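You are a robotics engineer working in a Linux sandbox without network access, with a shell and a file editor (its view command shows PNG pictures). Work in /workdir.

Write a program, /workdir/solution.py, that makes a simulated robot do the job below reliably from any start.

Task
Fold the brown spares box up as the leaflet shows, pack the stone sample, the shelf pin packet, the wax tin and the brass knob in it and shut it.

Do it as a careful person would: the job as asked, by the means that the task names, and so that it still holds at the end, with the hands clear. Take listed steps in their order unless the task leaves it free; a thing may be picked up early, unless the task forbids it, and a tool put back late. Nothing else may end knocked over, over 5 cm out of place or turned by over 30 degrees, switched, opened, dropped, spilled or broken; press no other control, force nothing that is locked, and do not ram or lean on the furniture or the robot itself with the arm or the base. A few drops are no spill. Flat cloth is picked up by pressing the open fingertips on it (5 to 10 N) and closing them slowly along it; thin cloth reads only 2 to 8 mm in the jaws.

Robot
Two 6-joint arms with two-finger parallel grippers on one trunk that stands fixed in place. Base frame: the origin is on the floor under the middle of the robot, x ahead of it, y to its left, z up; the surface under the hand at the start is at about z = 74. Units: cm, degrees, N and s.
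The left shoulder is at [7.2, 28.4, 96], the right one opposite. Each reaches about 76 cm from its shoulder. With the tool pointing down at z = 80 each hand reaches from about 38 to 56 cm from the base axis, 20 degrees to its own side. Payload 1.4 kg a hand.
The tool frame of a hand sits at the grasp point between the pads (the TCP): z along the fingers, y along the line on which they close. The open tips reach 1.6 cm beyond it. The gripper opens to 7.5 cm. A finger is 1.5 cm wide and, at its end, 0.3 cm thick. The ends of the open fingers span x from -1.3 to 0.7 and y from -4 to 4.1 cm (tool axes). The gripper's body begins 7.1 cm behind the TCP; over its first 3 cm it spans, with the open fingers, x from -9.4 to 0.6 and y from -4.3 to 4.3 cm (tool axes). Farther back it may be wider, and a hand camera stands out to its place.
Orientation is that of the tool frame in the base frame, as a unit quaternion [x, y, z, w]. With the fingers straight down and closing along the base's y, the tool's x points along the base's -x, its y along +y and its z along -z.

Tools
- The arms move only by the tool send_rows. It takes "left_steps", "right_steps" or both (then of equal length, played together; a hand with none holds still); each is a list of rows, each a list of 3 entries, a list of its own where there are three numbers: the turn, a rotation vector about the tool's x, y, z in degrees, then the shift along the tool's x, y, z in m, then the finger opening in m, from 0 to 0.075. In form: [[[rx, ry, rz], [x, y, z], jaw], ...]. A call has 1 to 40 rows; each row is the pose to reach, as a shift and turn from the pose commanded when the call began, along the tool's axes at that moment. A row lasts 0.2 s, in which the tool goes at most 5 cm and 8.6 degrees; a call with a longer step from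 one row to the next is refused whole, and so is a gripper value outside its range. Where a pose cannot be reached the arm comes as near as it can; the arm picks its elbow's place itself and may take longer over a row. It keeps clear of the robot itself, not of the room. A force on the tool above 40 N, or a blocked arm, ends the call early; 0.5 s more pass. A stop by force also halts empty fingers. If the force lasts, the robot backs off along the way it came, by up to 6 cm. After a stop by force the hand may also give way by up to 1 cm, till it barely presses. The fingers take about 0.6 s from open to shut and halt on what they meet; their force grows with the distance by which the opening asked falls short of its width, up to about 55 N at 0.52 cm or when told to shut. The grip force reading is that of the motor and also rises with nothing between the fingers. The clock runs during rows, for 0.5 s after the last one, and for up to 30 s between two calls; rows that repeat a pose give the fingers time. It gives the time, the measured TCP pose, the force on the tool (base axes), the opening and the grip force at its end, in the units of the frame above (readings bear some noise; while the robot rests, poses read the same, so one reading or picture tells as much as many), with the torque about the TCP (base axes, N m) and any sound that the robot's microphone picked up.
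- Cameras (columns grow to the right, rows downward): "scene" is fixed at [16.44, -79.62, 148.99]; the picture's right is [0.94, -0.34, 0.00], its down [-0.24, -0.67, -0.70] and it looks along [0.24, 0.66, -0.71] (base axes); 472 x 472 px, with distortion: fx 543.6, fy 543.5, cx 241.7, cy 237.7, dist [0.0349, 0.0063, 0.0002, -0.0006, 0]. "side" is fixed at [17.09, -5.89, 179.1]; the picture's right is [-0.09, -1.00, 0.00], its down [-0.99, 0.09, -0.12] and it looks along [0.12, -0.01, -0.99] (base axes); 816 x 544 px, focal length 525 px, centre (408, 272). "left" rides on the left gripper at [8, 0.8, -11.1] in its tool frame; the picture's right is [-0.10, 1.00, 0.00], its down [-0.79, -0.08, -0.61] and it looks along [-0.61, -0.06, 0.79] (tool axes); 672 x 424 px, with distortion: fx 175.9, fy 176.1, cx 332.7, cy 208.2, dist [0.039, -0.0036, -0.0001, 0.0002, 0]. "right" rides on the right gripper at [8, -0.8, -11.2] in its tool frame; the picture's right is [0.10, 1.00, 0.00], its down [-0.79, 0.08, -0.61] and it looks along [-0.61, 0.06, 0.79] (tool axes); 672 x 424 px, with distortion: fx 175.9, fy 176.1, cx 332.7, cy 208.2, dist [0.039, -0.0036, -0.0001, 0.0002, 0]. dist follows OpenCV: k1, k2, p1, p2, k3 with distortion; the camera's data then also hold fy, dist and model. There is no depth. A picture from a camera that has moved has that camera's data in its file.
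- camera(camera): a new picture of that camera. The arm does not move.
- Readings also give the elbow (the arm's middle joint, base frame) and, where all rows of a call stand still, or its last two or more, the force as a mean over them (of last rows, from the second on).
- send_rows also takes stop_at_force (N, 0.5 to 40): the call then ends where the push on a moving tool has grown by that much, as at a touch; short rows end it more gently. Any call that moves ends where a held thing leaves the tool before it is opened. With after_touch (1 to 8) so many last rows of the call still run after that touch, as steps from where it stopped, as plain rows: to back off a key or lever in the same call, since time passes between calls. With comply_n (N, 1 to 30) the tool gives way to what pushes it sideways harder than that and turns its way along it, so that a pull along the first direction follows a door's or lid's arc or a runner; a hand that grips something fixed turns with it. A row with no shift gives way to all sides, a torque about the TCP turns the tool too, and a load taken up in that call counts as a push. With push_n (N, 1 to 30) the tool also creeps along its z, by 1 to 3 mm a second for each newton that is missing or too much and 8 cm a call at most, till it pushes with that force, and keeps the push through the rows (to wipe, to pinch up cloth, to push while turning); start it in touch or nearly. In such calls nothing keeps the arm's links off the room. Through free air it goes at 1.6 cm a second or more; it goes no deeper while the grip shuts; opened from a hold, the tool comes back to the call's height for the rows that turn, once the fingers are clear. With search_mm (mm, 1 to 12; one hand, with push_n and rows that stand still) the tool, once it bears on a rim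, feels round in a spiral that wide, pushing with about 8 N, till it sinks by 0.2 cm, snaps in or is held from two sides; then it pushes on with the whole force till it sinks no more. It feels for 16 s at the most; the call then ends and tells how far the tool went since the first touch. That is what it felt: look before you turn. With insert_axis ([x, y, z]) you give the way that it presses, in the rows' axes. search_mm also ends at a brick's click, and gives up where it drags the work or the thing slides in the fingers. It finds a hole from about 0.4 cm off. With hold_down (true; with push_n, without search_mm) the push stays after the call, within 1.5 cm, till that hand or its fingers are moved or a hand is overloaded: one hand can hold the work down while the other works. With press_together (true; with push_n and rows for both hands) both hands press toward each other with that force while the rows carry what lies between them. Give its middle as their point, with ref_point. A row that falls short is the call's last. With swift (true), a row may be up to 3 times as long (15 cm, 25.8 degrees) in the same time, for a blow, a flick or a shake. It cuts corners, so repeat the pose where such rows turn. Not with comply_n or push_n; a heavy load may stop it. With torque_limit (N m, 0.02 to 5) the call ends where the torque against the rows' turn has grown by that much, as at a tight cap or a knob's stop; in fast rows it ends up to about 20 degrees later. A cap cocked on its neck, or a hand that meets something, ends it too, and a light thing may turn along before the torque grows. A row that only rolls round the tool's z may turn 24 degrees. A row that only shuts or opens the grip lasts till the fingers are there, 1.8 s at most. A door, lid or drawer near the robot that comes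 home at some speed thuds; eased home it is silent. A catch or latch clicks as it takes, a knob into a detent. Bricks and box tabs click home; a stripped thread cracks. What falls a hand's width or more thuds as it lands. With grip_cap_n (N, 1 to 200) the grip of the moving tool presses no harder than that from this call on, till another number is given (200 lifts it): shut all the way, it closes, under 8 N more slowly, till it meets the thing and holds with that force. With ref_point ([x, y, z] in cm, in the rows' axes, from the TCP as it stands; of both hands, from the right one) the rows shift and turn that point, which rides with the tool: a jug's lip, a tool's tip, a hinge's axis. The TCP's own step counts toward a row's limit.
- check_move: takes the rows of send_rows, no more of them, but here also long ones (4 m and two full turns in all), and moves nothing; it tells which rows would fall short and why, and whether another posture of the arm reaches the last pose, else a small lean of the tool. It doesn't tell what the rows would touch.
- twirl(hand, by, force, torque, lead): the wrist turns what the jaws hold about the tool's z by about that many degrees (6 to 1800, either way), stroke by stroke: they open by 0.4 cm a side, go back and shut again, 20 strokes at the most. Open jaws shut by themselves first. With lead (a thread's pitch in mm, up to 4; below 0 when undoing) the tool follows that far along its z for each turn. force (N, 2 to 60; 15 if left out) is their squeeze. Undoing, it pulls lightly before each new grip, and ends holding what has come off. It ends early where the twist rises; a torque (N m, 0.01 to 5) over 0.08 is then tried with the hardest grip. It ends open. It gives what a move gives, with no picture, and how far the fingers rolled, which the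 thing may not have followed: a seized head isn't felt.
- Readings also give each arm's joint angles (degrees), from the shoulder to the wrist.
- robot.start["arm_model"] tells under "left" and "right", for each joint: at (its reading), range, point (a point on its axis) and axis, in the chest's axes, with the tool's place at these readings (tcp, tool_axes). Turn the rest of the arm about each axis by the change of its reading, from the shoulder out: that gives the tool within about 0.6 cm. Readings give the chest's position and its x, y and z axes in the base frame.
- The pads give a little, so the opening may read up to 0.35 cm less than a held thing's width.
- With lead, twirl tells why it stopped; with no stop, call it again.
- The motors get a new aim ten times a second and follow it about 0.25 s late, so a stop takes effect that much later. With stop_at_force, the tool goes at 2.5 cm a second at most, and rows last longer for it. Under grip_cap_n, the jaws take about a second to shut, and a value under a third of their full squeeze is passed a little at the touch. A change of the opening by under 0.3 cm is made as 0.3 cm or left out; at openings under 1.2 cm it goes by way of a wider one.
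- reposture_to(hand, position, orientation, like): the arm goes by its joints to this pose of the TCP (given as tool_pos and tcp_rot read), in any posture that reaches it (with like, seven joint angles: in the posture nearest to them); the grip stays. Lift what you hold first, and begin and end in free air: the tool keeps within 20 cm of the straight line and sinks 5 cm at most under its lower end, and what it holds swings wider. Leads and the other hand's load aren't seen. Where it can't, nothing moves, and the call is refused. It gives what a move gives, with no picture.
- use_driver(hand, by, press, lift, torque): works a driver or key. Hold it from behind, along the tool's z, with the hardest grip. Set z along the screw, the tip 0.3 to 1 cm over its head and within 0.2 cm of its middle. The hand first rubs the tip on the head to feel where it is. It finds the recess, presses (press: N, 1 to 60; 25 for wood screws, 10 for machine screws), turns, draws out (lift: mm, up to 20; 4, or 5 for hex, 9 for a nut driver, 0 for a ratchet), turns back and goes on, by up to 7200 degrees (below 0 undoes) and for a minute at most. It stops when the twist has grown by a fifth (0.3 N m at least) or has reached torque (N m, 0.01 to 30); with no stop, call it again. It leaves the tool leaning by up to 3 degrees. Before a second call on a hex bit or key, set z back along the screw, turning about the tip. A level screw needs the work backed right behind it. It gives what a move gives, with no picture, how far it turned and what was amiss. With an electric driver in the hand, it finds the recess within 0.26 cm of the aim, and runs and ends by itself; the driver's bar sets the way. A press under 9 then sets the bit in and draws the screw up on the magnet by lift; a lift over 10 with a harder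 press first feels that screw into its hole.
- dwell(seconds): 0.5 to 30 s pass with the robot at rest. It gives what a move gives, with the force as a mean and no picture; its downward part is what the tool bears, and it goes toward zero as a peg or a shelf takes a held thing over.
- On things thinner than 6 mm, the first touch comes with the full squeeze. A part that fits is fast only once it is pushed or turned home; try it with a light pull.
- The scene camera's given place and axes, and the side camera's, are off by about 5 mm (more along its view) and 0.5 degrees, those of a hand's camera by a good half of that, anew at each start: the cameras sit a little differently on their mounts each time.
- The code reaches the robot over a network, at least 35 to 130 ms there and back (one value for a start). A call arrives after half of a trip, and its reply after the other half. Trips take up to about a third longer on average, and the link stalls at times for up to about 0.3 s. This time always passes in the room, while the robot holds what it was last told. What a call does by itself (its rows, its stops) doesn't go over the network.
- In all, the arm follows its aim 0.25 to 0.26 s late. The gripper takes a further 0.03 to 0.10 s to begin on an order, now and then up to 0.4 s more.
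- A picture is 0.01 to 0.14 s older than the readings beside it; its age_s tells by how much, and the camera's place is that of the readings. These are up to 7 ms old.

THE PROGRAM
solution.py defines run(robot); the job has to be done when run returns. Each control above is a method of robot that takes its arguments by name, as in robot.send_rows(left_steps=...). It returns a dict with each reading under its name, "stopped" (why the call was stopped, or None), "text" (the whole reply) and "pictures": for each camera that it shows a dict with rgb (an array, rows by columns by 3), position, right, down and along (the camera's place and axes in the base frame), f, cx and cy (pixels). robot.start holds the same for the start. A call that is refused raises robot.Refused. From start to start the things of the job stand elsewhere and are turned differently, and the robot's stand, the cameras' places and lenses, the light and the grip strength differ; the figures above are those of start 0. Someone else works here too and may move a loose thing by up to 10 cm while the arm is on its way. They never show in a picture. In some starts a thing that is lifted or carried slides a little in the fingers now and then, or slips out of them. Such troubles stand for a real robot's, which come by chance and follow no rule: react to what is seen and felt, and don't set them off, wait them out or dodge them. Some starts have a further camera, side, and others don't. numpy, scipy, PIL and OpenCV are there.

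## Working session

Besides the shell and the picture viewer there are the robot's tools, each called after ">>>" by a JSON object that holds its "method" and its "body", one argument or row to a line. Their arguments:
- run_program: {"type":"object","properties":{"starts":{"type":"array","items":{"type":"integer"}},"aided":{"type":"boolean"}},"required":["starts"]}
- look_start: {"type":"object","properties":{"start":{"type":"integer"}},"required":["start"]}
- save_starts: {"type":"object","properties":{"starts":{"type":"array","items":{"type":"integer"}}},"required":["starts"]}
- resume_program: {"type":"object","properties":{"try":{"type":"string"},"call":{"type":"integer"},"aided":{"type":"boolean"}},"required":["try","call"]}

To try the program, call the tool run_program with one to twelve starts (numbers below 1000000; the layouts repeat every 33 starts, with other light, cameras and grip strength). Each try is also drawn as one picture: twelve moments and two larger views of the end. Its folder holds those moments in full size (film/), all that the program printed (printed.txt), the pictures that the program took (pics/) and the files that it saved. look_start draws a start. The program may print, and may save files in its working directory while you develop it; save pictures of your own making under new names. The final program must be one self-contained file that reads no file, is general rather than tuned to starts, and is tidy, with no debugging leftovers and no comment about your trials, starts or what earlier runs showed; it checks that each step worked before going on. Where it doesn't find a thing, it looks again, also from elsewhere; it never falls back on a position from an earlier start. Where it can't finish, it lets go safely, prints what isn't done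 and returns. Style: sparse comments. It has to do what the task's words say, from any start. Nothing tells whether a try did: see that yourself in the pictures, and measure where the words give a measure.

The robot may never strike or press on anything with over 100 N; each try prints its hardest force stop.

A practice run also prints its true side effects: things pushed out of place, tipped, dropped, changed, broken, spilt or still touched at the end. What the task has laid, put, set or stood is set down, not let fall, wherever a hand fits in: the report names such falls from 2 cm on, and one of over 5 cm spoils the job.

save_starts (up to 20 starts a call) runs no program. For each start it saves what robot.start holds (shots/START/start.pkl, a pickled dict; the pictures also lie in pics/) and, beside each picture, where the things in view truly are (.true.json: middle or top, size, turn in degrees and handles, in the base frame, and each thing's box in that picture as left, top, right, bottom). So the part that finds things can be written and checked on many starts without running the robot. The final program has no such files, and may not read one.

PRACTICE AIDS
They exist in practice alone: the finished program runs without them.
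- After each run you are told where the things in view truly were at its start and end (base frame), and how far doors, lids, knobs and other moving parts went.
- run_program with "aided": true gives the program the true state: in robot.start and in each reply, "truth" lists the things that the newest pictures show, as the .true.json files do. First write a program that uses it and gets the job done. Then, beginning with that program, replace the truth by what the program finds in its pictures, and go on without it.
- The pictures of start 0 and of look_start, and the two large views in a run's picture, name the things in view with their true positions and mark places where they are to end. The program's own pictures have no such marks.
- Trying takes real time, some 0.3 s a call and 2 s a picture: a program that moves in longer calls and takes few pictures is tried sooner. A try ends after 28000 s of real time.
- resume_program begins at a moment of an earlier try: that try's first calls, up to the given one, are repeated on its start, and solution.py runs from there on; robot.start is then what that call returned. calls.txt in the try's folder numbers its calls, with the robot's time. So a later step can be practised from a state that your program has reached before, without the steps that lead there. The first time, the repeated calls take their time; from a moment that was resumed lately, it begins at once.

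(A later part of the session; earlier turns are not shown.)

```bash
cd /workdir; cat src/d_cell.py src/e_things.py
```

```text
# ---------------------------------------------------------------- moving and looking

WORLD = np.eye(4)
Shot = namedtuple('Shot', 'camera view nominal q reading')
Sighting = namedtuple('Sighting', 'shot placing camera weight')
ARM_SPREAD = [1, 1, 1, 4, 4, 4] + [0.25] * 3 + [0.3] * 3 + [0.4, 0.4, 1, 0.5]


def at(R, p, jaw=None):
    return pose(R, p), jaw


class Cell:
    """The two arms and the cameras, with what is known of the box."""

    def __init__(self, robot):
        self.robot = robot
        self.arms = {hand: Arm(hand, robot.start) for hand in HANDS}
        self.scene_errors, self.whites = np.zeros(6), {}
        self.sightings, self.placings = [], []
        self.box, self.angles, self.clicks = WORLD, {}, 0
        self.things, self.table, self.limit, self.place = {}, None, None, None

    def call(self, control, **arguments):
        try:
            reply = getattr(self.robot, control)(**arguments)
        except self.robot.Refused as refusal:
            for arm in self.arms.values():
                arm.resync()
            raise Unreachable(f'{control} was refused: {refusal}') from None
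        for arm in self.arms.values():
            arm.read(reply)
        self.clicks += sum(line.count('click') for line in reply['text'].splitlines() if line.startswith('heard'))
        return reply

    def wait(self, seconds):
        self.call('dwell', seconds=seconds)

    def jump(self, hand, P):
        """Goes through free air to a pose in the base frame, which also sets the commanded pose anew."""
        arm = self.arms[hand]
        q = arm.solve(P, arm.q)
        tool = arm.chain(q)[0]
        self.call('reposture_to', hand=hand, position=tool[:3, 3].tolist(),
                  orientation=Rotation.from_matrix(tool[:3, :3]).as_quat().tolist())
        arm.sent, arm.q_sent, arm.aim, arm.heading, arm.offset = tool, q, P, np.zeros(6), np.zeros(3)

    def plan(self, ways, speed, spin, jaw_speed):
        """Rows that take the hands, in step, along straight lines through their (pose, jaw) waypoints."""
        rows = [{hand: (self.arms[hand].aim, self.arms[hand].q_sent, self.arms[hand].jaw) for hand in ways}]
        for i in range(max(map(len, ways.values()))):
            legs, n = {}, 1
            for hand, way in ways.items():
                (A, _, jaw), (B, to_jaw) = rows[-1][hand], way[min(i, len(way) - 1)]
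                to_jaw = jaw if to_jaw is None else to_jaw
                legs[hand] = A, B, jaw, to_jaw
                n = max(n, *apart(A, B) / (speed, spin), abs(to_jaw - jaw) / jaw_speed)
            for k in sweep(0, 1, 1.001 / n)[1:]:
                row = {}
                for hand, (A, B, jaw, to_jaw) in legs.items():
                    arm, P = self.arms[hand], blend(A, B, k)
                    row[hand] = P, arm.solve(shift(*arm.offset) @ P, rows[-1][hand][1]), jaw + (to_jaw - jaw) * k
                rows.append(row)
        return rows[1:]

    def move_both(self, ways, frame=None, speed=3, spin=6, jaw_speed=2, hold=0, **options):
        """Moves the hands through waypoints, which are in the box frame unless another is given."""
        frame = self.box if frame is None else frame
        rows = self.plan({hand: [(frame @ P, jaw) for P, jaw in way] for hand, way in ways.items()},
                         speed, spin, jaw_speed)
        rows += rows[-1:] * hold
        while rows:
            steps = {hand + '_steps': self.steps(hand, rows[:40]) for hand in ways}
            reply = self.call('send_rows', **steps, **options)
            stopped = reply['stopped'] or ('out of reach' if 'out of reach' in reply['text'] else None)
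            if not stopped:
                rows = rows[40:]
                continue
            for hand in ways:
                self.arms[hand].resync()
            reached = re.search(r'row (\d+)', stopped)
            if 'left the tool' not in stopped or not reached:
                raise (Trouble if reply['stopped'] else Unreachable)(f'a move was stopped: {stopped}')
            rest = rows[max(int(reached[1]) - 1, 0):] or rows[-1:]
            rows = self.plan({hand: [row[hand][::2] for row in rest] for hand in ways}, speed, spin, OPEN)

    def reaches(self, ways, frame=WORLD):
        try:
            self.plan({hand: [(frame @ P, jaw) for P, jaw in way] for hand, way in ways.items()}, 4, 10, OPEN)
        except Unreachable:
            return False
        return True

    def move(self, hand, *way, **how):
        self.move_both({hand: way}, **how)

    def steps(self, hand, rows):
        arm = self.arms[hand]
        origin = inv(arm.sent)
        poses = [origin @ arm.command(*row[hand]) for row in rows]
        return [[turn_of(D[:3, :3]).tolist(), (D[:3, 3] / 100).tolist(), float(np.clip(row[hand][2], 0, OPEN)) / 100]
                for D, row in zip(poses, rows)]

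    def settle(self, hand, gain=1.0, limit=2.0):
        """Moves on by what the hand is short of its aim."""
        arm = self.arms[hand]
        arm.trim(gain, limit)
        self.move(hand, (arm.aim, None), frame=WORLD, hold=1)

    def relax(self, *hands):
        for hand in hands:
            self.arms[hand].offset = np.zeros(3)

    def aim(self, hand):
        return inv(self.box) @ self.arms[hand].aim

    def tip(self, hand):
        return (inv(self.box) @ self.arms[hand].now())[:3, 3]

    def camera_of(self, shot, errors=None):
        if shot.camera == 'scene':
            return nudged(shot.nominal, self.scene_errors if errors is None else errors)
        arm = self.arms[shot.camera]
        return arm.true_camera(shot.q, shot.reading, shot.nominal, arm.errors if errors is None else errors)

    def shoot(self, camera):
        picture = self.robot.camera(camera=camera)['pictures'][camera]
        hidden = [BEAM]
        for hand, arm in self.arms.items():
            gripper, links = arm.silhouette()
            hidden += gripper if hand == camera else gripper + links
        arm = self.arms.get(camera)
        shot = Shot(camera, None, camera_pose(picture), arm and arm.q, arm and arm.reading)
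        view = View(picture, self.camera_of(shot), hidden, self.whites.get(camera))
        self.whites[camera] = view.white
        return shot._replace(view=view)

    def views(self, cameras=('scene', *HANDS)):
        return [self.shoot(camera).view for camera in cameras]

    def calibrate(self, shots):
        """Takes shots of the flat blank where it now lies, and fits the errors of arms and cameras to all so far."""
        earlier = self.sightings
        self.placings.append([*self.box[:2, 3], yaw_of(self.box)])
        for rough in (True, False):
            self.sightings = list(earlier)
            for shot in shots:
                shot.view.camera = self.camera_of(shot)
                good, due = align(shot.view, self.box, rough)
                if good > max(25, 0.55 * due):
                    spread = 2 * shot.view.spread + np.diag(np.repeat([0.08, 0.2], 3) ** 2)
                    self.sightings.append(Sighting(shot._replace(view=None), len(self.placings) - 1,
                                                   inv(self.box) @ shot.view.camera, inv(np.linalg.cholesky(spread))))
            self.fit_errors()
        for shot in shots:
            shot.view.camera = self.camera_of(shot)
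        seen = [s.shot.camera for s in self.sightings[len(earlier):]]
        if min(seen.count(hand) for hand in HANDS) < 2:
            raise Trouble('the flat box is not seen well enough')

    def fit_errors(self):
        def split(x):
            return dict(zip((*HANDS, 'scene'), np.split(x[:38], (16, 32)))), x[38:].reshape(-1, 3)

        def misses(x):
            errors, placings = split(x)
            seen = [s.weight @ difference(flat(*placings[s.placing]) @ s.camera,
                                          self.camera_of(s.shot, errors[s.shot.camera])) for s in self.sightings]
            seen = [miss / (1 + miss @ miss / 30) ** 0.25 for miss in seen]
            return np.concatenate([*seen, x[:38] / (ARM_SPREAD * 2 + [0.6] * 6), (x[38:] - start[38:]) / 10])

        start = np.concatenate([arm.errors for arm in self.arms.values()] + [self.scene_errors, *self.placings])
        errors, placings = split(least_squares(misses, start, ftol=1e-3, max_nfev=15).x)
        for hand, arm in self.arms.items():
            arm.errors = errors[hand]
            arm.aim = arm.true_tool(arm.q_sent, arm.chain(arm.q_sent)[0], arm.errors) @ TIP
        self.scene_errors, self.placings = errors['scene'], list(placings)
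        self.box = flat(*placings[-1])


def ready(cell):
    """Both hands beside the box, looking at it."""
    cell.relax(*HANDS)
    cell.move_both({hand: [at(lean(hand, 10, 0, 90), (34, g * 21, TABLE + 13), OPEN)] for hand, g in SIDE.items()},
                   WORLD, hold=1)


def room_at(cell, P, jaw=OPEN):
    return card_distance(placed(cell.box, cell.angles), apply(P, gripper_skin(round(jaw)))).min()


def way_round(cell, hand, P, jaw):
    """Waypoints in the base frame that take the gripper to P, clear of the card."""
    arm, found = cell.arms[hand], []
    wide = max(jaw, arm.jaw)
    enough = min(2, room_at(cell, arm.aim, wide) - 0.2, room_at(cell, P, wide) - 0.2)
    for aside, up in (0, 0), (0, 5), (6, 3), (8, 9), (13, 0), (14, 8):
        D = shift(0, SIDE[hand] * aside, up)
        for way in [P], [D @ arm.aim, P], [D @ P, P], [D @ arm.aim, D @ P, P]:
            if len(way) > 1 if aside or up else len(way) == 1:
                try:
                    rows = cell.plan({hand: [(Q, jaw) for Q in way]}, 3, 10, OPEN)
                except Unreachable:
                    continue
                found.append((min(room_at(cell, row[hand][0], wide) for row in rows), [(Q, jaw) for Q in way]))
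                if found[-1][0] > enough:
                    return found[-1][1]
    return max(found, key=lambda f: f[0])[1] if found else [(P, jaw)]


def travel(cell, goals, frame=None, **how):
    """Takes each hand round the box to its (pose, jaw)."""
    frame = cell.box if frame is None else frame
    cell.move_both({hand: way_round(cell, hand, frame @ P, jaw) for hand, (P, jaw) in goals.items()}, WORLD, **how)


def tour(cell, stops, frame=None, hands=HANDS):
    """Shots from mirrored stops (lean angles, place)."""
    shots = []
    for angles, (x, y, z) in stops:
        goals = {hand: at(lean(hand, *angles), (x, SIDE[hand] * y, z), OPEN) for hand in hands}
        with suppress(Unreachable):
            travel(cell, goals, frame, hold=1)
        shots += [cell.shoot(hand) for hand in hands]
    return shots


def locate(cell, views, spans, *guesses):
    """Fits the box to the views, from the angles so far or from guesses; looks wider if it has been moved."""
    cameras = [view.camera for view in views]

    def fit(box, angles):
        for view, camera in zip(views, cameras):
            view.camera = camera
        box, angles, support = fit_box(views, box, angles, spans)
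        good, due = sum(support.values())
        return 2 * good - due, good / (due + 20), box, angles, support

    fits = []
    for angles in *guesses, cell.angles:
        if not fits or fits[-1][1] < 0.88:
            fits.append(fit(cell.box, angles))
    if max(f[1] for f in fits) < 0.65:
        around = [cell.box @ pose(rz(yaw), (x, y, 0)) for x in range(-12, 13, 3) for y in range(-12, 13, 3)
                  for yaw in range(-36, 37, 12)]
        for angles in *guesses, cell.angles:
            fits.append(fit(max(around, key=lambda P: area_score(views, placed(P, angles))), angles))
    _, share, box, angles, support = max(fits, key=lambda f: f[0])
    if share < 0.45:
        raise Trouble('the box is not seen well enough')
    cell.box, cell.angles = flat(*box[:2, 3], yaw_of(box)), angles
    return support


# ---------------------------------------------------------------- handling the things

SURVEY = [((0, 0, 0), (33, 17, 98)), ((10, 22, 25), (42, 16, 98)), ((-10, 5, -15), (38, 32, 98)),
          ((15, 0, 75), (33, 20, 94))]


def raised(P, height):
    return shift(z=height) @ P


def home(hand, jaw=None):
    return at(lean(hand, 0, 0, 15), (34, SIDE[hand] * 25, TABLE + 15), jaw)


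def spot_near(cell, views, name, where, within):
    x, y = where[:2, 3]
    return find_thing(views, name, (x - within, x + within), (y - within, y + within))


def search(cell, names):
    """Looks the table over, from more and more places, till these things are found."""
    views = []
    for stop in SURVEY:
        views += [shot.view for shot in tour(cell, [stop], WORLD)] + cell.views(['scene'])
        cell.things.update({name: find_thing(views, name) for name in names})
        if all(cell.things[name] is not None for name in names):
            return
    raise Trouble('the ' + ' and the '.join(name for name in names if cell.things[name] is None) + ' cannot be found')


def leeway(cell, name, P):
    """The room that the open gripper at P has from the table, the other things and the raised card."""
    points = apply(P, gripper_skin(OPEN))
    low = points[points[:, 2] < TABLE + 2.4]
    gaps = [norm(low[:, :2] - where[:2, 3], axis=1).min() - radius(other)
            for other, where in cell.things.items() if other != name and where is not None]
    if cell.angles:
        gaps.append(card_distance(placed(cell.box, cell.angles), points[points[:, 2] > TABLE + 1.5]).min() - 0.5)
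    return min(gaps + [2]) if points[:, 2].min() > TABLE + 0.1 else -9


def bearing(cell, hand, where):
    x, y, _ = where[:3, 3] - cell.arms[hand].points[0]
    return np.degrees(np.arctan2(y, x))


def grasps(cell, hand, name, tilts, crosswise):
    """Fingertip poses in the thing's frame that take it by its sides, the handiest first."""
    where, thing = cell.things[name], THINGS[name]
    found = []
    for yaw in range(0, 360, 15 if thing.round else 90 if crosswise and thing.size[1] < 6 else 180):
        twist = wrap(yaw_of(where) + yaw - bearing(cell, hand, where))
        for tilt in tilts:
            for roll in (0, -np.sign(twist) * 10) if tilt else (0,):
                height = thing.pinch[0] + 0.4 * sin(tilt) + 0.05 * abs(roll)
                G = pose(rz(yaw)) @ pose(rx(-roll) @ ry(-tilt) @ DOWN, (0.6 * sin(tilt), 0, height))
                room = leeway(cell, name, where @ G)
                if room > -0.5 and abs(twist) < 135:
                    found.append((abs(tilt) + 2 * abs(roll) + abs(twist) / 8 + 40 * max(0, 1 - room), G))
    return [G for _, G in sorted(found, key=lambda f: f[0])]


def approach(cell, hand, name, tilts, crosswise):
    """Brings the open hand over the thing and gives the grasp, or None if there is none within reach."""
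    for G in grasps(cell, hand, name, tilts, crosswise):
        P = cell.things[name] @ G
        for way in [(raised(P, 9), OPEN)], [home(hand, OPEN), (raised(P, 9), OPEN)]:
            if cell.reaches({hand: way + [(P, OPEN), (raised(shift(0.4) @ P, 3), OPEN)]}):
                cell.move(hand, *way, frame=WORLD, hold=1)
                return G
    return None


def pull_in(cell, hand, name):
    """Draws a thing that lies too far or too near for a grasp along with the fingertips."""
    where = cell.things[name]
    way_in = np.array([38, SIDE[hand] * 33, TABLE]) - where[:3, 3]
    along, length = way_in / norm(way_in), min(norm(way_in), 11)
    rim = -(solid(name) @ where[:3, :3].T @ along).min()
    leans = [(rz(bearing(cell, hand, where)) @ ry(-tilt) @ DOWN, tilt) for tilt in (20, 32, 42, 48)]
    for R, tilt in leans + [(lean(hand, 0, -25, 90), 25)]:
        behind = rim + 1.8 + 1.6 * sin(tilt) / cos(tilt)
        start, end = (pose(R, where[:3, 3] + d * along + (0, 0, 0.9)) for d in (-behind, length - behind + 1))
        down, pull = [home(hand, 2), (raised(start, 6), 2), (raised(start, 2), 2)], [(start, 2), (end, 2)]
        if cell.reaches({hand: down + pull}):
            cell.move(hand, *down, frame=WORLD)
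            cell.move(hand, *pull, frame=WORLD, speed=1)
            cell.move(hand, (shift(*-along) @ end, 2), (raised(end, 9), OPEN), frame=WORLD, hold=1)
            cell.things[name] = spot_near(cell, cell.views([hand]), name, shift(*along * length / 2) @ where, 12)
            return
    raise Trouble(f'the {name} is out of reach')


def pick(cell, name, tilts=(0,), crosswise=False):
    """Takes the thing by its sides, still on the table. Gives the hand and the grasp."""
    _, least, most, force = THINGS[name].pinch
    for _ in range(6):
        if cell.things[name] is None:
            search(cell, [name])
        hand = 'left' if cell.things[name][1, 3] > 0 else 'right'
        arm = cell.arms[hand]
        cell.relax(hand)
        G = approach(cell, hand, name, tilts, crosswise)
        if G is None:
            pull_in(cell, hand, name)
            continue
        for height, within in (3, 1.5), (2.6, 0.8):
            before = cell.things[name]
            seen = cell.things[name] = spot_near(cell, cell.views([hand]), name, before, 13)
            if seen is None:
                break
            swing = 0 if THINGS[name].round else wrap(yaw_of(seen) - yaw_of(before), 180)
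            seen = cell.things[name] = flat(*seen[:2, 3], yaw_of(before) + swing)
            if apart(seen, before)[0] > within or abs(swing) > 12 or not cell.reaches({hand: [(seen @ G, OPEN)]}):
                break
            cell.move(hand, (raised(seen @ G, height), OPEN), frame=WORLD, speed=2, hold=1)
            arm.trim()
        else:
            cell.move(hand, (seen @ G, OPEN), frame=WORLD, speed=0.6, hold=1)
            if arm.miss()[2] > -0.7:
                cell.move(hand, (seen @ G, 0), frame=WORLD, hold=4, grip_cap_n=force)
                if least < arm.width < most:
                    cell.relax(hand)
                    return hand, G
                cell.move(hand, (arm.aim, OPEN), frame=WORLD, hold=1)
        cell.move(hand, (shift(z=TABLE + 9 - arm.aim[2, 3]) @ arm.aim, OPEN), frame=WORLD)
    raise Trouble(f'the {name} could not be taken')


def carry(cell, hand, name, way, **how):
    """Moves a held thing, and checks that it is still in the fingers."""
    cell.move(hand, *[(P, 0) for P in way], frame=WORLD, **how)
    if cell.arms[hand].width < THINGS[name].pinch[1] - 0.4:
        cell.things[name] = None
        raise Trouble(f'the {name} slipped out of the fingers')


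def set_down(cell, hand, name, P, gap=OPEN, rise=8):
    """Lowers the held thing from just above to the fingertip pose P, and lets it go."""
    arm = cell.arms[hand]
    arm.trim()
    carry(cell, hand, name, [raised(P, 0.05)], speed=1, hold=1)
    jaw = min(arm.width + gap, OPEN)
    cell.move(hand, (P, jaw), frame=WORLD, hold=2)
    cell.relax(hand)
    cell.move(hand, (raised(P, rise), jaw), frame=WORLD, hold=1)


def park(cell, name, is_free):
    """Sets a thing aside, where it is out of the way and easy to take again."""
    hand, G = pick(cell, name, (0, 12, 24, 34, 43), True)
    where, g = cell.things[name], SIDE[hand]
    others = [P[:2, 3] for other, P in cell.things.items() if other != name and P is not None]
    spots = [np.array((x, g * y)) for x in range(28, 52, 2) for y in range(26, 47, 2)]
    spots = [p for p in spots if is_free(p, radius(name) + 1) and all(norm(p - q) > 10 for q in others)]
    for p in sorted(spots, key=lambda p: norm(p - where[:2, 3]) + norm(p - (38, g * 30))):
        heading = yaw_of((where @ G)[:3, :3] @ DOWN)
        for swing in sorted((0, -heading / 2, -heading), key=lambda a: abs(heading + a)):
            goal = flat(*p, yaw_of(where) + swing)
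            way = [raised(where @ G, 2.8), raised(goal @ G, 2.8)]
            if cell.reaches({hand: [(P, 0) for P in way + [goal @ G, raised(goal @ G, 8)]]}):
                carry(cell, hand, name, way, speed=2, hold=1)
                set_down(cell, hand, name, goal @ G)
                cell.things[name] = spot_near(cell, cell.views([hand]), name, goal, 6)
                cell.move(hand, home(hand, OPEN), frame=WORLD)
                return
    set_down(cell, hand, name, where @ G)
    raise Trouble(f'there is no room to set the {name} aside')
```

```bash
cd /workdir; cat src/f_blank.py src/g_walls.py
```

```text
# ---------------------------------------------------------------- laying the blank out

TABLE_GRID = table_grid((0, 80), (-70, 70), 1)
MIDDLE = shift(6)
WORK_PLACE, LEAST_X = flat(39.2, 0, 0), 38.2


def survey(cell):
    """Finds the blank, the things and the free table, and learns the errors of the arms."""
    for hand in sorted(HANDS, key=lambda h: SIDE[h] * cell.arms[h].reading[1, 3]):
        cell.jump(hand, pose(DOWN, (30, SIDE[hand] * 20, 97)))
    shots = [cell.shoot('scene')] + tour(cell, SURVEY, WORLD) + [cell.shoot('scene')]
    views = [shot.view for shot in shots]

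    def fit(box):
        total = 0
        for shot in shots:
            shot.view.camera = cell.camera_of(shot)
            good, due = align(shot.view, box, True)
            total += 2 * good - due
        return total
    cell.box = max(blank_guesses(views), key=fit)
    cell.calibrate(shots)
    cell.limit = leaflet_foot(views, far_extent(cell.box, {}) - 1) - 0.9
    cell.place = flat(min(WORK_PLACE[0, 3], cell.limit - far_extent(WORLD, {})), 0, 0)
    cell.things = {name: find_thing(views, name) for name in THINGS}
    cell.table = table_map(views, TABLE_GRID) > 0.55
    for name, where in cell.things.items():
        if where is not None:
            cell.table |= norm(TABLE_GRID - where[:3, 3], axis=2) < radius(name) + 3


def is_in_place(cell, slack=1.0):
    x, y, _, _, _, yaw = difference(cell.place, cell.box) / slack
    return -0.6 < x < 1.5 and abs(y) < 2.5 and abs(yaw) < 3.5


def stroke(box, goal, limit, most):
    """Poses of the blank on its way toward the goal, turning by so much at the most."""
    swing = np.clip(wrap(yaw_of(goal) - yaw_of(box)), -most, most)
    a, b = (box @ MIDDLE)[:2, 3], (goal @ MIDDLE)[:2, 3]
    path = [flat(*a + k * (b - a), yaw_of(box) + k * swing) @ inv(MIDDLE) for k in np.linspace(0, 1, 9)]
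    return [box] + [shift(min(0, limit - far_extent(P, {}))) @ P for P in path[1:]]


def clear_table(cell):
    """Sets aside what lies where the blank and the hands will go, or is awkward to reach."""
    path = [cell.box]
    for _ in range(4):
        path += stroke(path[-1], cell.place, cell.limit, 56)
    swept = np.concatenate([placed(P, {}) for P in path]).reshape(len(path), -1, 4, 4)

    def out_of_the_way(p, room):
        return abs(p[1]) - room > 23 and all(card_distance(panels, [(*p, TABLE)])[0] > room + 1.5 for panels in swept)

    def is_free(p, room):
        return out_of_the_way(p, room) and cell.table[norm(TABLE_GRID[..., :2] - p, axis=2) < room + 1].all()

    missing = [name for name, P in cell.things.items() if P is None]
    if missing:
        search(cell, missing)
    cell.move_both({hand: [home(hand, OPEN)] for hand in HANDS}, WORLD)
    for name in sorted(THINGS, key=lambda n: -abs(cell.things[n][1, 3])):
        p = cell.things[name][:2, 3]
        if not out_of_the_way(p, radius(name)) or norm(abs(p) - (6, 30)) > 46:
            park(cell, name, is_free)


def press_spots(path, least):
    """Pairs of spots on the blank, the widest first, that the hands may follow side by side along the path."""
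    spots, panels = table_grid((-15, 28), (-13, 14), 2, -TABLE).reshape(-1, 3), placed(WORLD, {})
    for a in range(0, 360, 45):
        spots = spots[card_distance(panels, spots + (1.9 * cos(a), 1.9 * sin(a), 0)) < 0.3]
    tracks = np.array([apply(P, spots)[:, :2] for P in path])
    left, right = (np.flatnonzero(((tracks[..., 0] > 28) & (norm(tracks - (4, g * 26), axis=2) < 47)).all(0))
                   for g in SIDE.values())
    between = tracks[:, left, None] - tracks[:, None, right]
    span = norm(between[0], axis=2) * (between[..., 1].min(0) > 13)
    pairs = sorted(np.argwhere(span > least), key=lambda ij: -span[tuple(ij)])
    return [{'left': spots[left[i]], 'right': spots[right[j]]} for i, j in pairs[:200:25]]


def bear_down(cell, ways):
    """Feels for the card with both fingertips, and presses on it lightly."""
    for _ in range(6):
        for arm in cell.arms.values():
            arm.offset[2] = max(-arm.miss()[2] - 0.45, -2)
        cell.move_both(ways, WORLD, speed=0.7, hold=1)
        if all(-arm.miss()[2] - arm.offset[2] > 0.33 for arm in cell.arms.values()):
            return


def drag(cell, goal):
    """One stroke toward the goal with two fingertips pressed on the flat blank."""
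    def ways(poses, *heights):
        return {hand: [at(lean(hand, 15), apply(P, spots[hand]) + (0, 0, z), 0) for P in poses for z in heights]
                for hand in HANDS}

    for most, least in (56, 26), (42, 26), (28, 24), (14, 20), (0, 13):
        path = stroke(cell.box, goal, cell.limit, most)
        for spots in press_spots(path, least):
            if cell.reaches(ways(path[:1], 7, 0)) and cell.reaches(ways(path, -1)):
                break
        else:
            continue
        break
    else:
        raise Trouble('the flat box is out of reach')
    cell.move_both(ways(path[:1], 7, 1.5), WORLD)
    cell.move_both(ways(path[:1], 0.1), WORLD, speed=0.7, hold=1)
    for part in path[:5], path[4:]:
        bear_down(cell, ways(part[:1], 0))
        cell.move_both(ways(part, 0), WORLD, speed=1.2, hold=1)
    for arm in cell.arms.values():
        arm.offset[:2] = arm.miss()[:2].clip(-1.8, 1.8)
    cell.move_both(ways(path[-1:], 0), WORLD, hold=1)
    cell.relax(*HANDS)
    cell.move_both(ways(path[-1:], 1, 5), WORLD)
    cell.box = path[-1]


def lay_out(cell):
    """Slides and turns the blank to the place where both hands can work on it."""
    for strokes in range(14):
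        if is_in_place(cell, 2 if strokes < 9 else 3):
            return
        drag(cell, cell.place)
        ready(cell)
        locate(cell, cell.views(), {})
    raise Trouble('the flat box does not slide into place')


CLOSE_UPS = [((10, 0, 0), (-4, 12, 16)), ((45, -10, 0), (-2, 12, 8)), ((20, 10, 45), (0, 12, 10)),
             ((15, 0, 90), (-4, 13, 8)), ((5, 10, 10), (4, 9, 9)), ((30, 0, -20), (-2, 9, 10))]


def close_look(cell):
    shots = tour(cell, CLOSE_UPS)
    ready(cell)
    cell.calibrate(shots + [cell.shoot('scene')])


# ---------------------------------------------------------------- folding the walls

SPRING_BACK = 0.58
EAR_IN = 76
# the range of angles to search, the angle that a fold should leave, and the least that will do
Crease = namedtuple('Crease', 'low high likely least', defaults=(None, -180))
FROM_SIDE = (35, 0, 90), (0, 14, 12)
FROM_FRONT = (10, 25, 0), (-4, 12, 12)


def measure(cell, creases, views):
    hoped = {name: crease.likely for name, crease in creases.items() if crease.likely is not None}
    locate(cell, views, {name: crease[:2] for name, crease in creases.items()}, {**cell.angles, **hoped})


def look(cell, creases, stops=(FROM_SIDE, FROM_FRONT), hands=HANDS):
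    """Measures the box's pose and the creases. Gives those that are not folded far enough."""
    cell.relax(*hands)
    middle = flat(np.clip(cell.box[0, 3], 33, 43), np.clip(cell.box[1, 3], -6, 6), 0)
    views = [shot.view for shot in tour(cell, stops, middle, hands)] + cell.views(['scene'])
    try:
        measure(cell, creases, views)
    except Trouble:
        measure(cell, creases, [shot.view for shot in tour(cell, SURVEY, WORLD, hands)] + cell.views(['scene']))
    return [name for name, crease in creases.items() if cell.angles[name] < crease.least]


def pinch(along, broad, p):
    """A fingertip pose at p, from the way the fingers point and the way their broad side goes."""
    z = np.array(along) / norm(along)
    y = np.cross(broad, z)
    y /= norm(y)
    return pose(np.c_[np.cross(y, z), y, z], p)


def drawn_back(P, distance):
    return P @ shift(z=-distance)


def astride(hand, x, z, jaw, finger=0, pitch=0, y=3, roll=18):
    """The jaws close along the box's X. (x, z) is their middle, or the tip of the near (-1) or far (1) finger."""
    middle = np.array([x, SIDE[hand] * y, z]) - finger * jaw / 2 * np.array([cos(pitch), 0, sin(pitch)])
    return at(ry(-pitch) @ lean(hand, roll, 0, 90), middle, jaw)


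def shut_on_card(cell, hand, *way, force=200, most=0.45):
    cell.move(hand, *way, (way[-1][0], 0), speed=2, hold=3, grip_cap_n=force)
    if not 0.04 < cell.arms[hand].width < most:
        raise Trouble(f'the {hand} hand did not get hold of the card')


def take_card(cell, hand, P, force=200, gap=4, most=0.45):
    """Comes in along the fingers and pinches the card at P."""
    travel(cell, {hand: (drawn_back(P, 8), gap)})
    shut_on_card(cell, hand, (P, gap), force=force, most=most)


def let_go(cell, hand, gap=3, distance=8):
    P = cell.aim(hand)
    cell.move(hand, (P, gap), hold=1)
    cell.relax(hand)
    cell.move(hand, (drawn_back(P, distance), gap))


def side_grip(cell, hand, x, pitch=0, angle=88):
    g, name = SIDE[hand], hand + ' side'
    return frames({name: angle})[name] @ pinch((sin(pitch), -g * cos(pitch), 0), (1, 0, 0), (x, g * 12.6, CARD / 2))


def tipped_forward(angle, pivot=-6.95):
    return shift(angle / 8, 0, min(angle / 25, 1)) @ about(ry(-angle), (pivot, 0, 0))


def slide_to(cell, hand, place):
    """Moves the box, which this hand holds, along the table."""
    P, cell.box = cell.aim(hand), place
    cell.move(hand, (P, 0), speed=1, spin=3, hold=1)
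    cell.settle(hand)


def keep_in_place(cell, attempt):
    """Brings the box to its place if it is not there."""
    if cell.angles.get('right side', 0) < 60:
        lay_out(cell)
    elif not is_in_place(cell, 0.5 if attempt else 1):
        take_card(cell, 'right', side_grip(cell, 'right', 0, -12, 86))
        slide_to(cell, 'right', cell.place)
        let_go(cell, 'right')
        look(cell, {})


def is_cramped(cell):
    """Whether the leaflet keeps the flat box too near the robot for work at its front."""
    return cell.place[0, 3] < LEAST_X


def hold_out(cell, hand, G, force):
    """Holds the box by a side. A cramped box is carried out, so that its lid leans on the leaflet."""
    take_card(cell, hand, G, 40 if is_cramped(cell) else force)
    if is_cramped(cell):
        pivot = -6.95 if min(cell.angles[h + ' front ear'] for h in HANDS) > 60 else -12.6
        way = [(tipped_forward(a, pivot) @ G, 0) for a in sweep(0, 24, 6)]
        cell.move(hand, *way)
        cell.box = WORK_PLACE
        cell.move(hand, *way[::-1], speed=1, spin=3, hold=1)
        cell.settle(hand)


def put_back(cell, hand):
    if is_cramped(cell):
        slide_to(cell, hand, cell.place)
    let_go(cell, hand)


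def fold_side(cell, attempt, hand):
    """Levers the side's edge off the table with one finger, then pushes the side over till it stays upright."""
    g, other, R = SIDE[hand], OTHER[hand], lean(hand, 55)
    rest = cell.angles.get(hand + ' side', 0)

    def tip(y, z):
        return at(R, (0, g * y, z) - R[:, 1] * g * 2, 4)

    def arc(r, start, end):
        return [tip(10.1 + r * cos(a), r * sin(a)) for a in sweep(start, end, 8)]

    def press(z):
        return at(lean(other, 15), (0, -g * 3, z), 0)

    keep_in_place(cell, 0)
    cell.move_both({hand: [tip(17, 8), tip(17, 4)], other: [press(10), press(1.2)]})
    cell.move(other, press(-1.2), speed=1)
    cell.move(hand, tip(16.2, 1.2))
    cell.move(hand, tip(16.2, -0.8), speed=0.7, hold=1)
    table = -0.8 - cell.arms[hand].miss()[2]
    if rest < 15:
        low = table - 0.4 - 0.05 * attempt
        cell.move(hand, tip(16, low), tip(14, low), *arc(4.2, 8, 32), *arc(4.5, 40, 80), tip(16.5, 5), speed=0.8)
    fold = 156 + (min(2 * attempt + 88 - rest, 12) if rest > 70 else 0)
    cell.move(hand, tip(16.5, table + 0.25), tip(14, table + 0.25), speed=1)
    cell.move(hand, *arc(4, 15, fold), hold=1)
    cell.wait(6)
    cell.move(hand, *arc(4, 130, 60), tip(16, 9))
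    cell.move(other, press(11))


def fold_ear(cell, hand, end, fold):
    """Pinches the ear and turns it about its crease."""
    g, name, e = SIDE[hand], f'{hand} {end} ear', 1 if end == 'back' else -1
    rest = cell.angles[name]

    def grip(a):
        G = pinch((e * sin(slant), -g * cos(slant), 0), (e, 0, 0), (e * 9.4, g * 13.3, CARD / 2))
        return frames({hand + ' side': 86, name: a})[name] @ G

    for slant, least in ((0, 28), (8, 33), (8, 38), (15, 44)) if end == 'front' else ((0, rest),):
        start = max(rest, least)
        around = pose(grip(start)[:3, :3], grip(rest)[:3, 3])
        above = [(drawn_back(grip(90 if end == 'front' else start), 8), 7), (drawn_back(around, 6), 7)]
        if cell.reaches({hand: above + [(shift(-0.1) @ around, 7), (grip(start), 3)]}, cell.box):
            break
    cell.move(hand, *above)
    while fold > 134 and not cell.reaches({hand: [(grip(a), 0) for a in sweep(start, fold + 0.5, 20)]}, cell.box):
        fold -= 2
    shut_on_card(cell, hand, (around, 7), (grip(start), 3), force=20)
    cell.move(hand, *[(grip(a), 0) for a in sweep(start, fold, 6.5)], spin=7)
    cell.wait(5)
    cell.move(hand, *[(grip(a), 0) for a in sweep(fold, SPRING_BACK * fold, 6.5)], spin=7)
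    let_go(cell, hand, 2.5)


def fold_ears(cell, attempt, hand, ends):
    other = OTHER[hand]
    keep_in_place(cell, attempt)
    ends = [end for end in ends if cell.angles[f'{hand} {end} ear'] < EAR_IN]
    (hold_out if 'front' in ends else take_card)(cell, other, side_grip(cell, other, -1, 0, 84), 20)
    for end in ends:
        fold_ear(cell, hand, end, 146 + 2 * min(attempt, 2))
    cell.move(hand, (shift(0, SIDE[hand] * 6, 1) @ cell.aim(hand), None))
    cell.move(other, (side_grip(cell, other, -1, 0, 96), 0), hold=2)
    put_back(cell, other)


def tip_forward(cell, attempt, hand):
    """Tips the box onto its front, which creases the front wall and lifts its edge off the table."""
    G, most = side_grip(cell, hand, 0, -12, 86), 55 + 4 * min(attempt, 3)

    def tipped(a, box):
        return blend(box, WORK_PLACE, ramp(a, 10, 35)) @ tipped_forward(a) @ G, 0

    take_card(cell, hand, G)
    cell.move(hand, *[tipped(a, cell.box) for a in sweep(5, most, 5)], frame=WORLD)
    cell.wait(4)
    cell.box = cell.place
    cell.move(hand, *[tipped(a, cell.box) for a in sweep(most - 5, 3, 5)], frame=WORLD)
    let_go(cell, hand)


def hold_down(cell, hand):
    """Holds the box by a side, pressing it on the table."""
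    G = side_grip(cell, hand, 2.8, 0, 89)
    hold_out(cell, hand, G, 40)
    cell.move(hand, (drawn_back(G, -0.5), 0))


def crease_top(cell, attempt, hand):
    """Pinches the inner wall and bends it over the front wall till it keeps a square fold."""
    def near(x, z, jaw=7.4, pitch=0):
        return astride(hand, x, z, jaw, -1, pitch, 0, 33)

    def bent(front, tilt, wall=5.25):
        return near(-6.95 - wall * cos(front) + 2.6 * sin(tilt), 0.1 + wall * sin(front) + 2.6 * cos(tilt), 0, -tilt)

    keep_in_place(cell, attempt)
    front, top = cell.angles['front'], cell.angles.get('top', 0)
    hold_down(cell, OTHER[hand])
    travel(cell, {hand: astride(hand, -8, 13, 7.4, 0, 0, 10, 33)})
    if top < 30:
        ways = [[near(-18.3, z, 7.4, pitch) for z in (9, 2.3)] for pitch in (0, -4, -8, -12)]
        cell.move(hand, *next((way for way in ways if cell.reaches({hand: way}, cell.box)), ways[0]))
        cell.move(hand, *[near(-6.95 - 10.6 * cos(a), 10.7 * sin(a) - np.interp(a, (20, 62), (1.4, 2.7)))
                          for a in range(22, 95, 8)], speed=1.5)
        cell.move(hand, near(-6.6, 7.95, 0), jaw_speed=1, hold=2, grip_cap_n=200)
        cell.move(hand, *[bent(*a, 4.8) for a in ((100, 15), (100, 30), (80, 34))], speed=1)
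    else:
        take_card(cell, hand, bent(front, front + top - 90)[0], gap=5)
    cell.move(hand, bent(55, 40, 4.9), bent(30, 47, 4.9), bent(8, 53, 5), bent(-8, 55, 5), speed=1, hold=1)
    cell.wait(5)
    cell.move(hand, bent(20, 50), bent(40, 50), bent(56, 50), bent(34, 33), speed=1)
    let_go(cell, hand)
    put_back(cell, OTHER[hand])


def roll_inner(cell, hand):
    """One finger stands the front wall up, the other rolls the inner wall down behind the ears."""
    arm = cell.arms[hand]

    def near(x, z, jaw=7.4, pitch=0):
        return astride(hand, x, z, jaw, -1, pitch)

    cell.move(hand, near(-13.4, 10.5), near(-13.4, 1.3), grip_cap_n=30)
    cell.move(hand, *[near(-7.05 - 5.3 * cos(a), max(1.3, 5.3 * sin(a) - 1.2)) for a in range(30, 88, 8)], speed=1)
    for stop in ((-7.3, 4.3, 7.4, 38), (-7.3, 4.3, 7.4, 38), (-7.4, 4.2, 4.6, 38), (-7.3, 4, 4.4, 18),
                 (-7.2, 3.6, 4.2, 4), (-7.1, 2.8, 3.5), (-7.05, 2.2, 2.7), (-7.05, 1.8, 1.6)):
        arm.trim(0.7, 1.6)
        cell.move(hand, near(*stop), speed=1, jaw_speed=0.5)
        if arm.width > stop[2] + 0.7:
            raise Trouble('the inner wall jams')


def latch_inner(cell, attempt, hand):
    """Squeezes the doubled wall and drags its inner side down till both tabs click into the floor."""
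    keep_in_place(cell, 0)
    hold_down(cell, OTHER[hand])
    travel(cell, {hand: astride(hand, -10, 13, 7.4, y=12)})
    if cell.angles['front'] < 80:
        cell.clicks = 0
        roll_inner(cell, hand)
    else:
        cell.move(hand, astride(hand, -6.3, 9, 4), astride(hand, -6.3, 2.5, 4))
    for y, force in (3, 12), (3, 17), (5.5, 14), (2, 22):
        if cell.clicks >= 2:
            break

        def wall(z, jaw):
            return astride(hand, -6.65, z, jaw, y=y)
        cell.relax(hand)
        cell.move(hand, wall(1.7, 2.4), wall(0.6, 2.4), speed=1, jaw_speed=1, hold=1)
        cell.move(hand, wall(0.8, 1.4), wall(1.4, 0.6), wall(1.9, 0), speed=0.3, hold=3, grip_cap_n=25)
        cell.move(hand, wall(1.9, 0), hold=2, grip_cap_n=force)
        cell.move(hand, wall(0, 0), speed=0.3, hold=1)
        cell.move(hand, wall(0.6, 0), wall(0.6, 2.4))
    let_go(cell, hand, 3, 9)
    put_back(cell, OTHER[hand])


def fold_till(cell, creases, action, *arguments, stops=(FROM_SIDE, FROM_FRONT), done=lambda: True):
    """Tries a fold, with a look after each try."""
    for attempt in range(5):
        try:
            action(cell, attempt, *arguments)
        except Trouble as trouble:
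            print(trouble)
            withdraw(cell)
            with suppress(Trouble):
                measure(cell, creases, cell.views())
        short = look(cell, creases, stops)
        if not short and done():
            return
    raise Trouble(f'the {(short or list(creases))[0]} does not stay folded')


def put_side_up(cell, hand):
    creases = {hand + ' side': Crease(0, 110, 87, 84), hand + ' front ear': Crease(-40, 5),
               hand + ' back ear': Crease(-40, 5)}
    fold_till(cell, creases, fold_side, hand)


def put_ears_in(cell, hand, ends=('back', 'front')):
    creases = {f'{hand} {end} ear': Crease(-40, 110, 85, EAR_IN) for end in ends}
    fold_till(cell, {**creases, 'left side': Crease(70, 100), 'right side': Crease(70, 100)}, fold_ears, hand, ends)


def put_back_ears_in(cell):
    """A cramped box needs both back ears in before its lid can be lifted."""
    for hand in HANDS if is_cramped(cell) else ():
        put_ears_in(cell, hand, ['back'])


def start_front(cell):
    fold_till(cell, {'front': Crease(0, 50, 24, 16), 'right side': Crease(70, 100)}, tip_forward, 'right')


def start_inner(cell):
    fold_till(cell, {'front': Crease(5, 60, 25), 'top': Crease(0, 120, 82, 70)}, crease_top, 'left')


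def put_front_up(cell):
    creases = {'front': Crease(10, 100, 90, 84), 'top': Crease(60, 110, 90), 'inner': Crease(-10, 110, 90, 60)}
    fold_till(cell, creases, latch_inner, 'left', done=lambda: cell.clicks >= 2)
```

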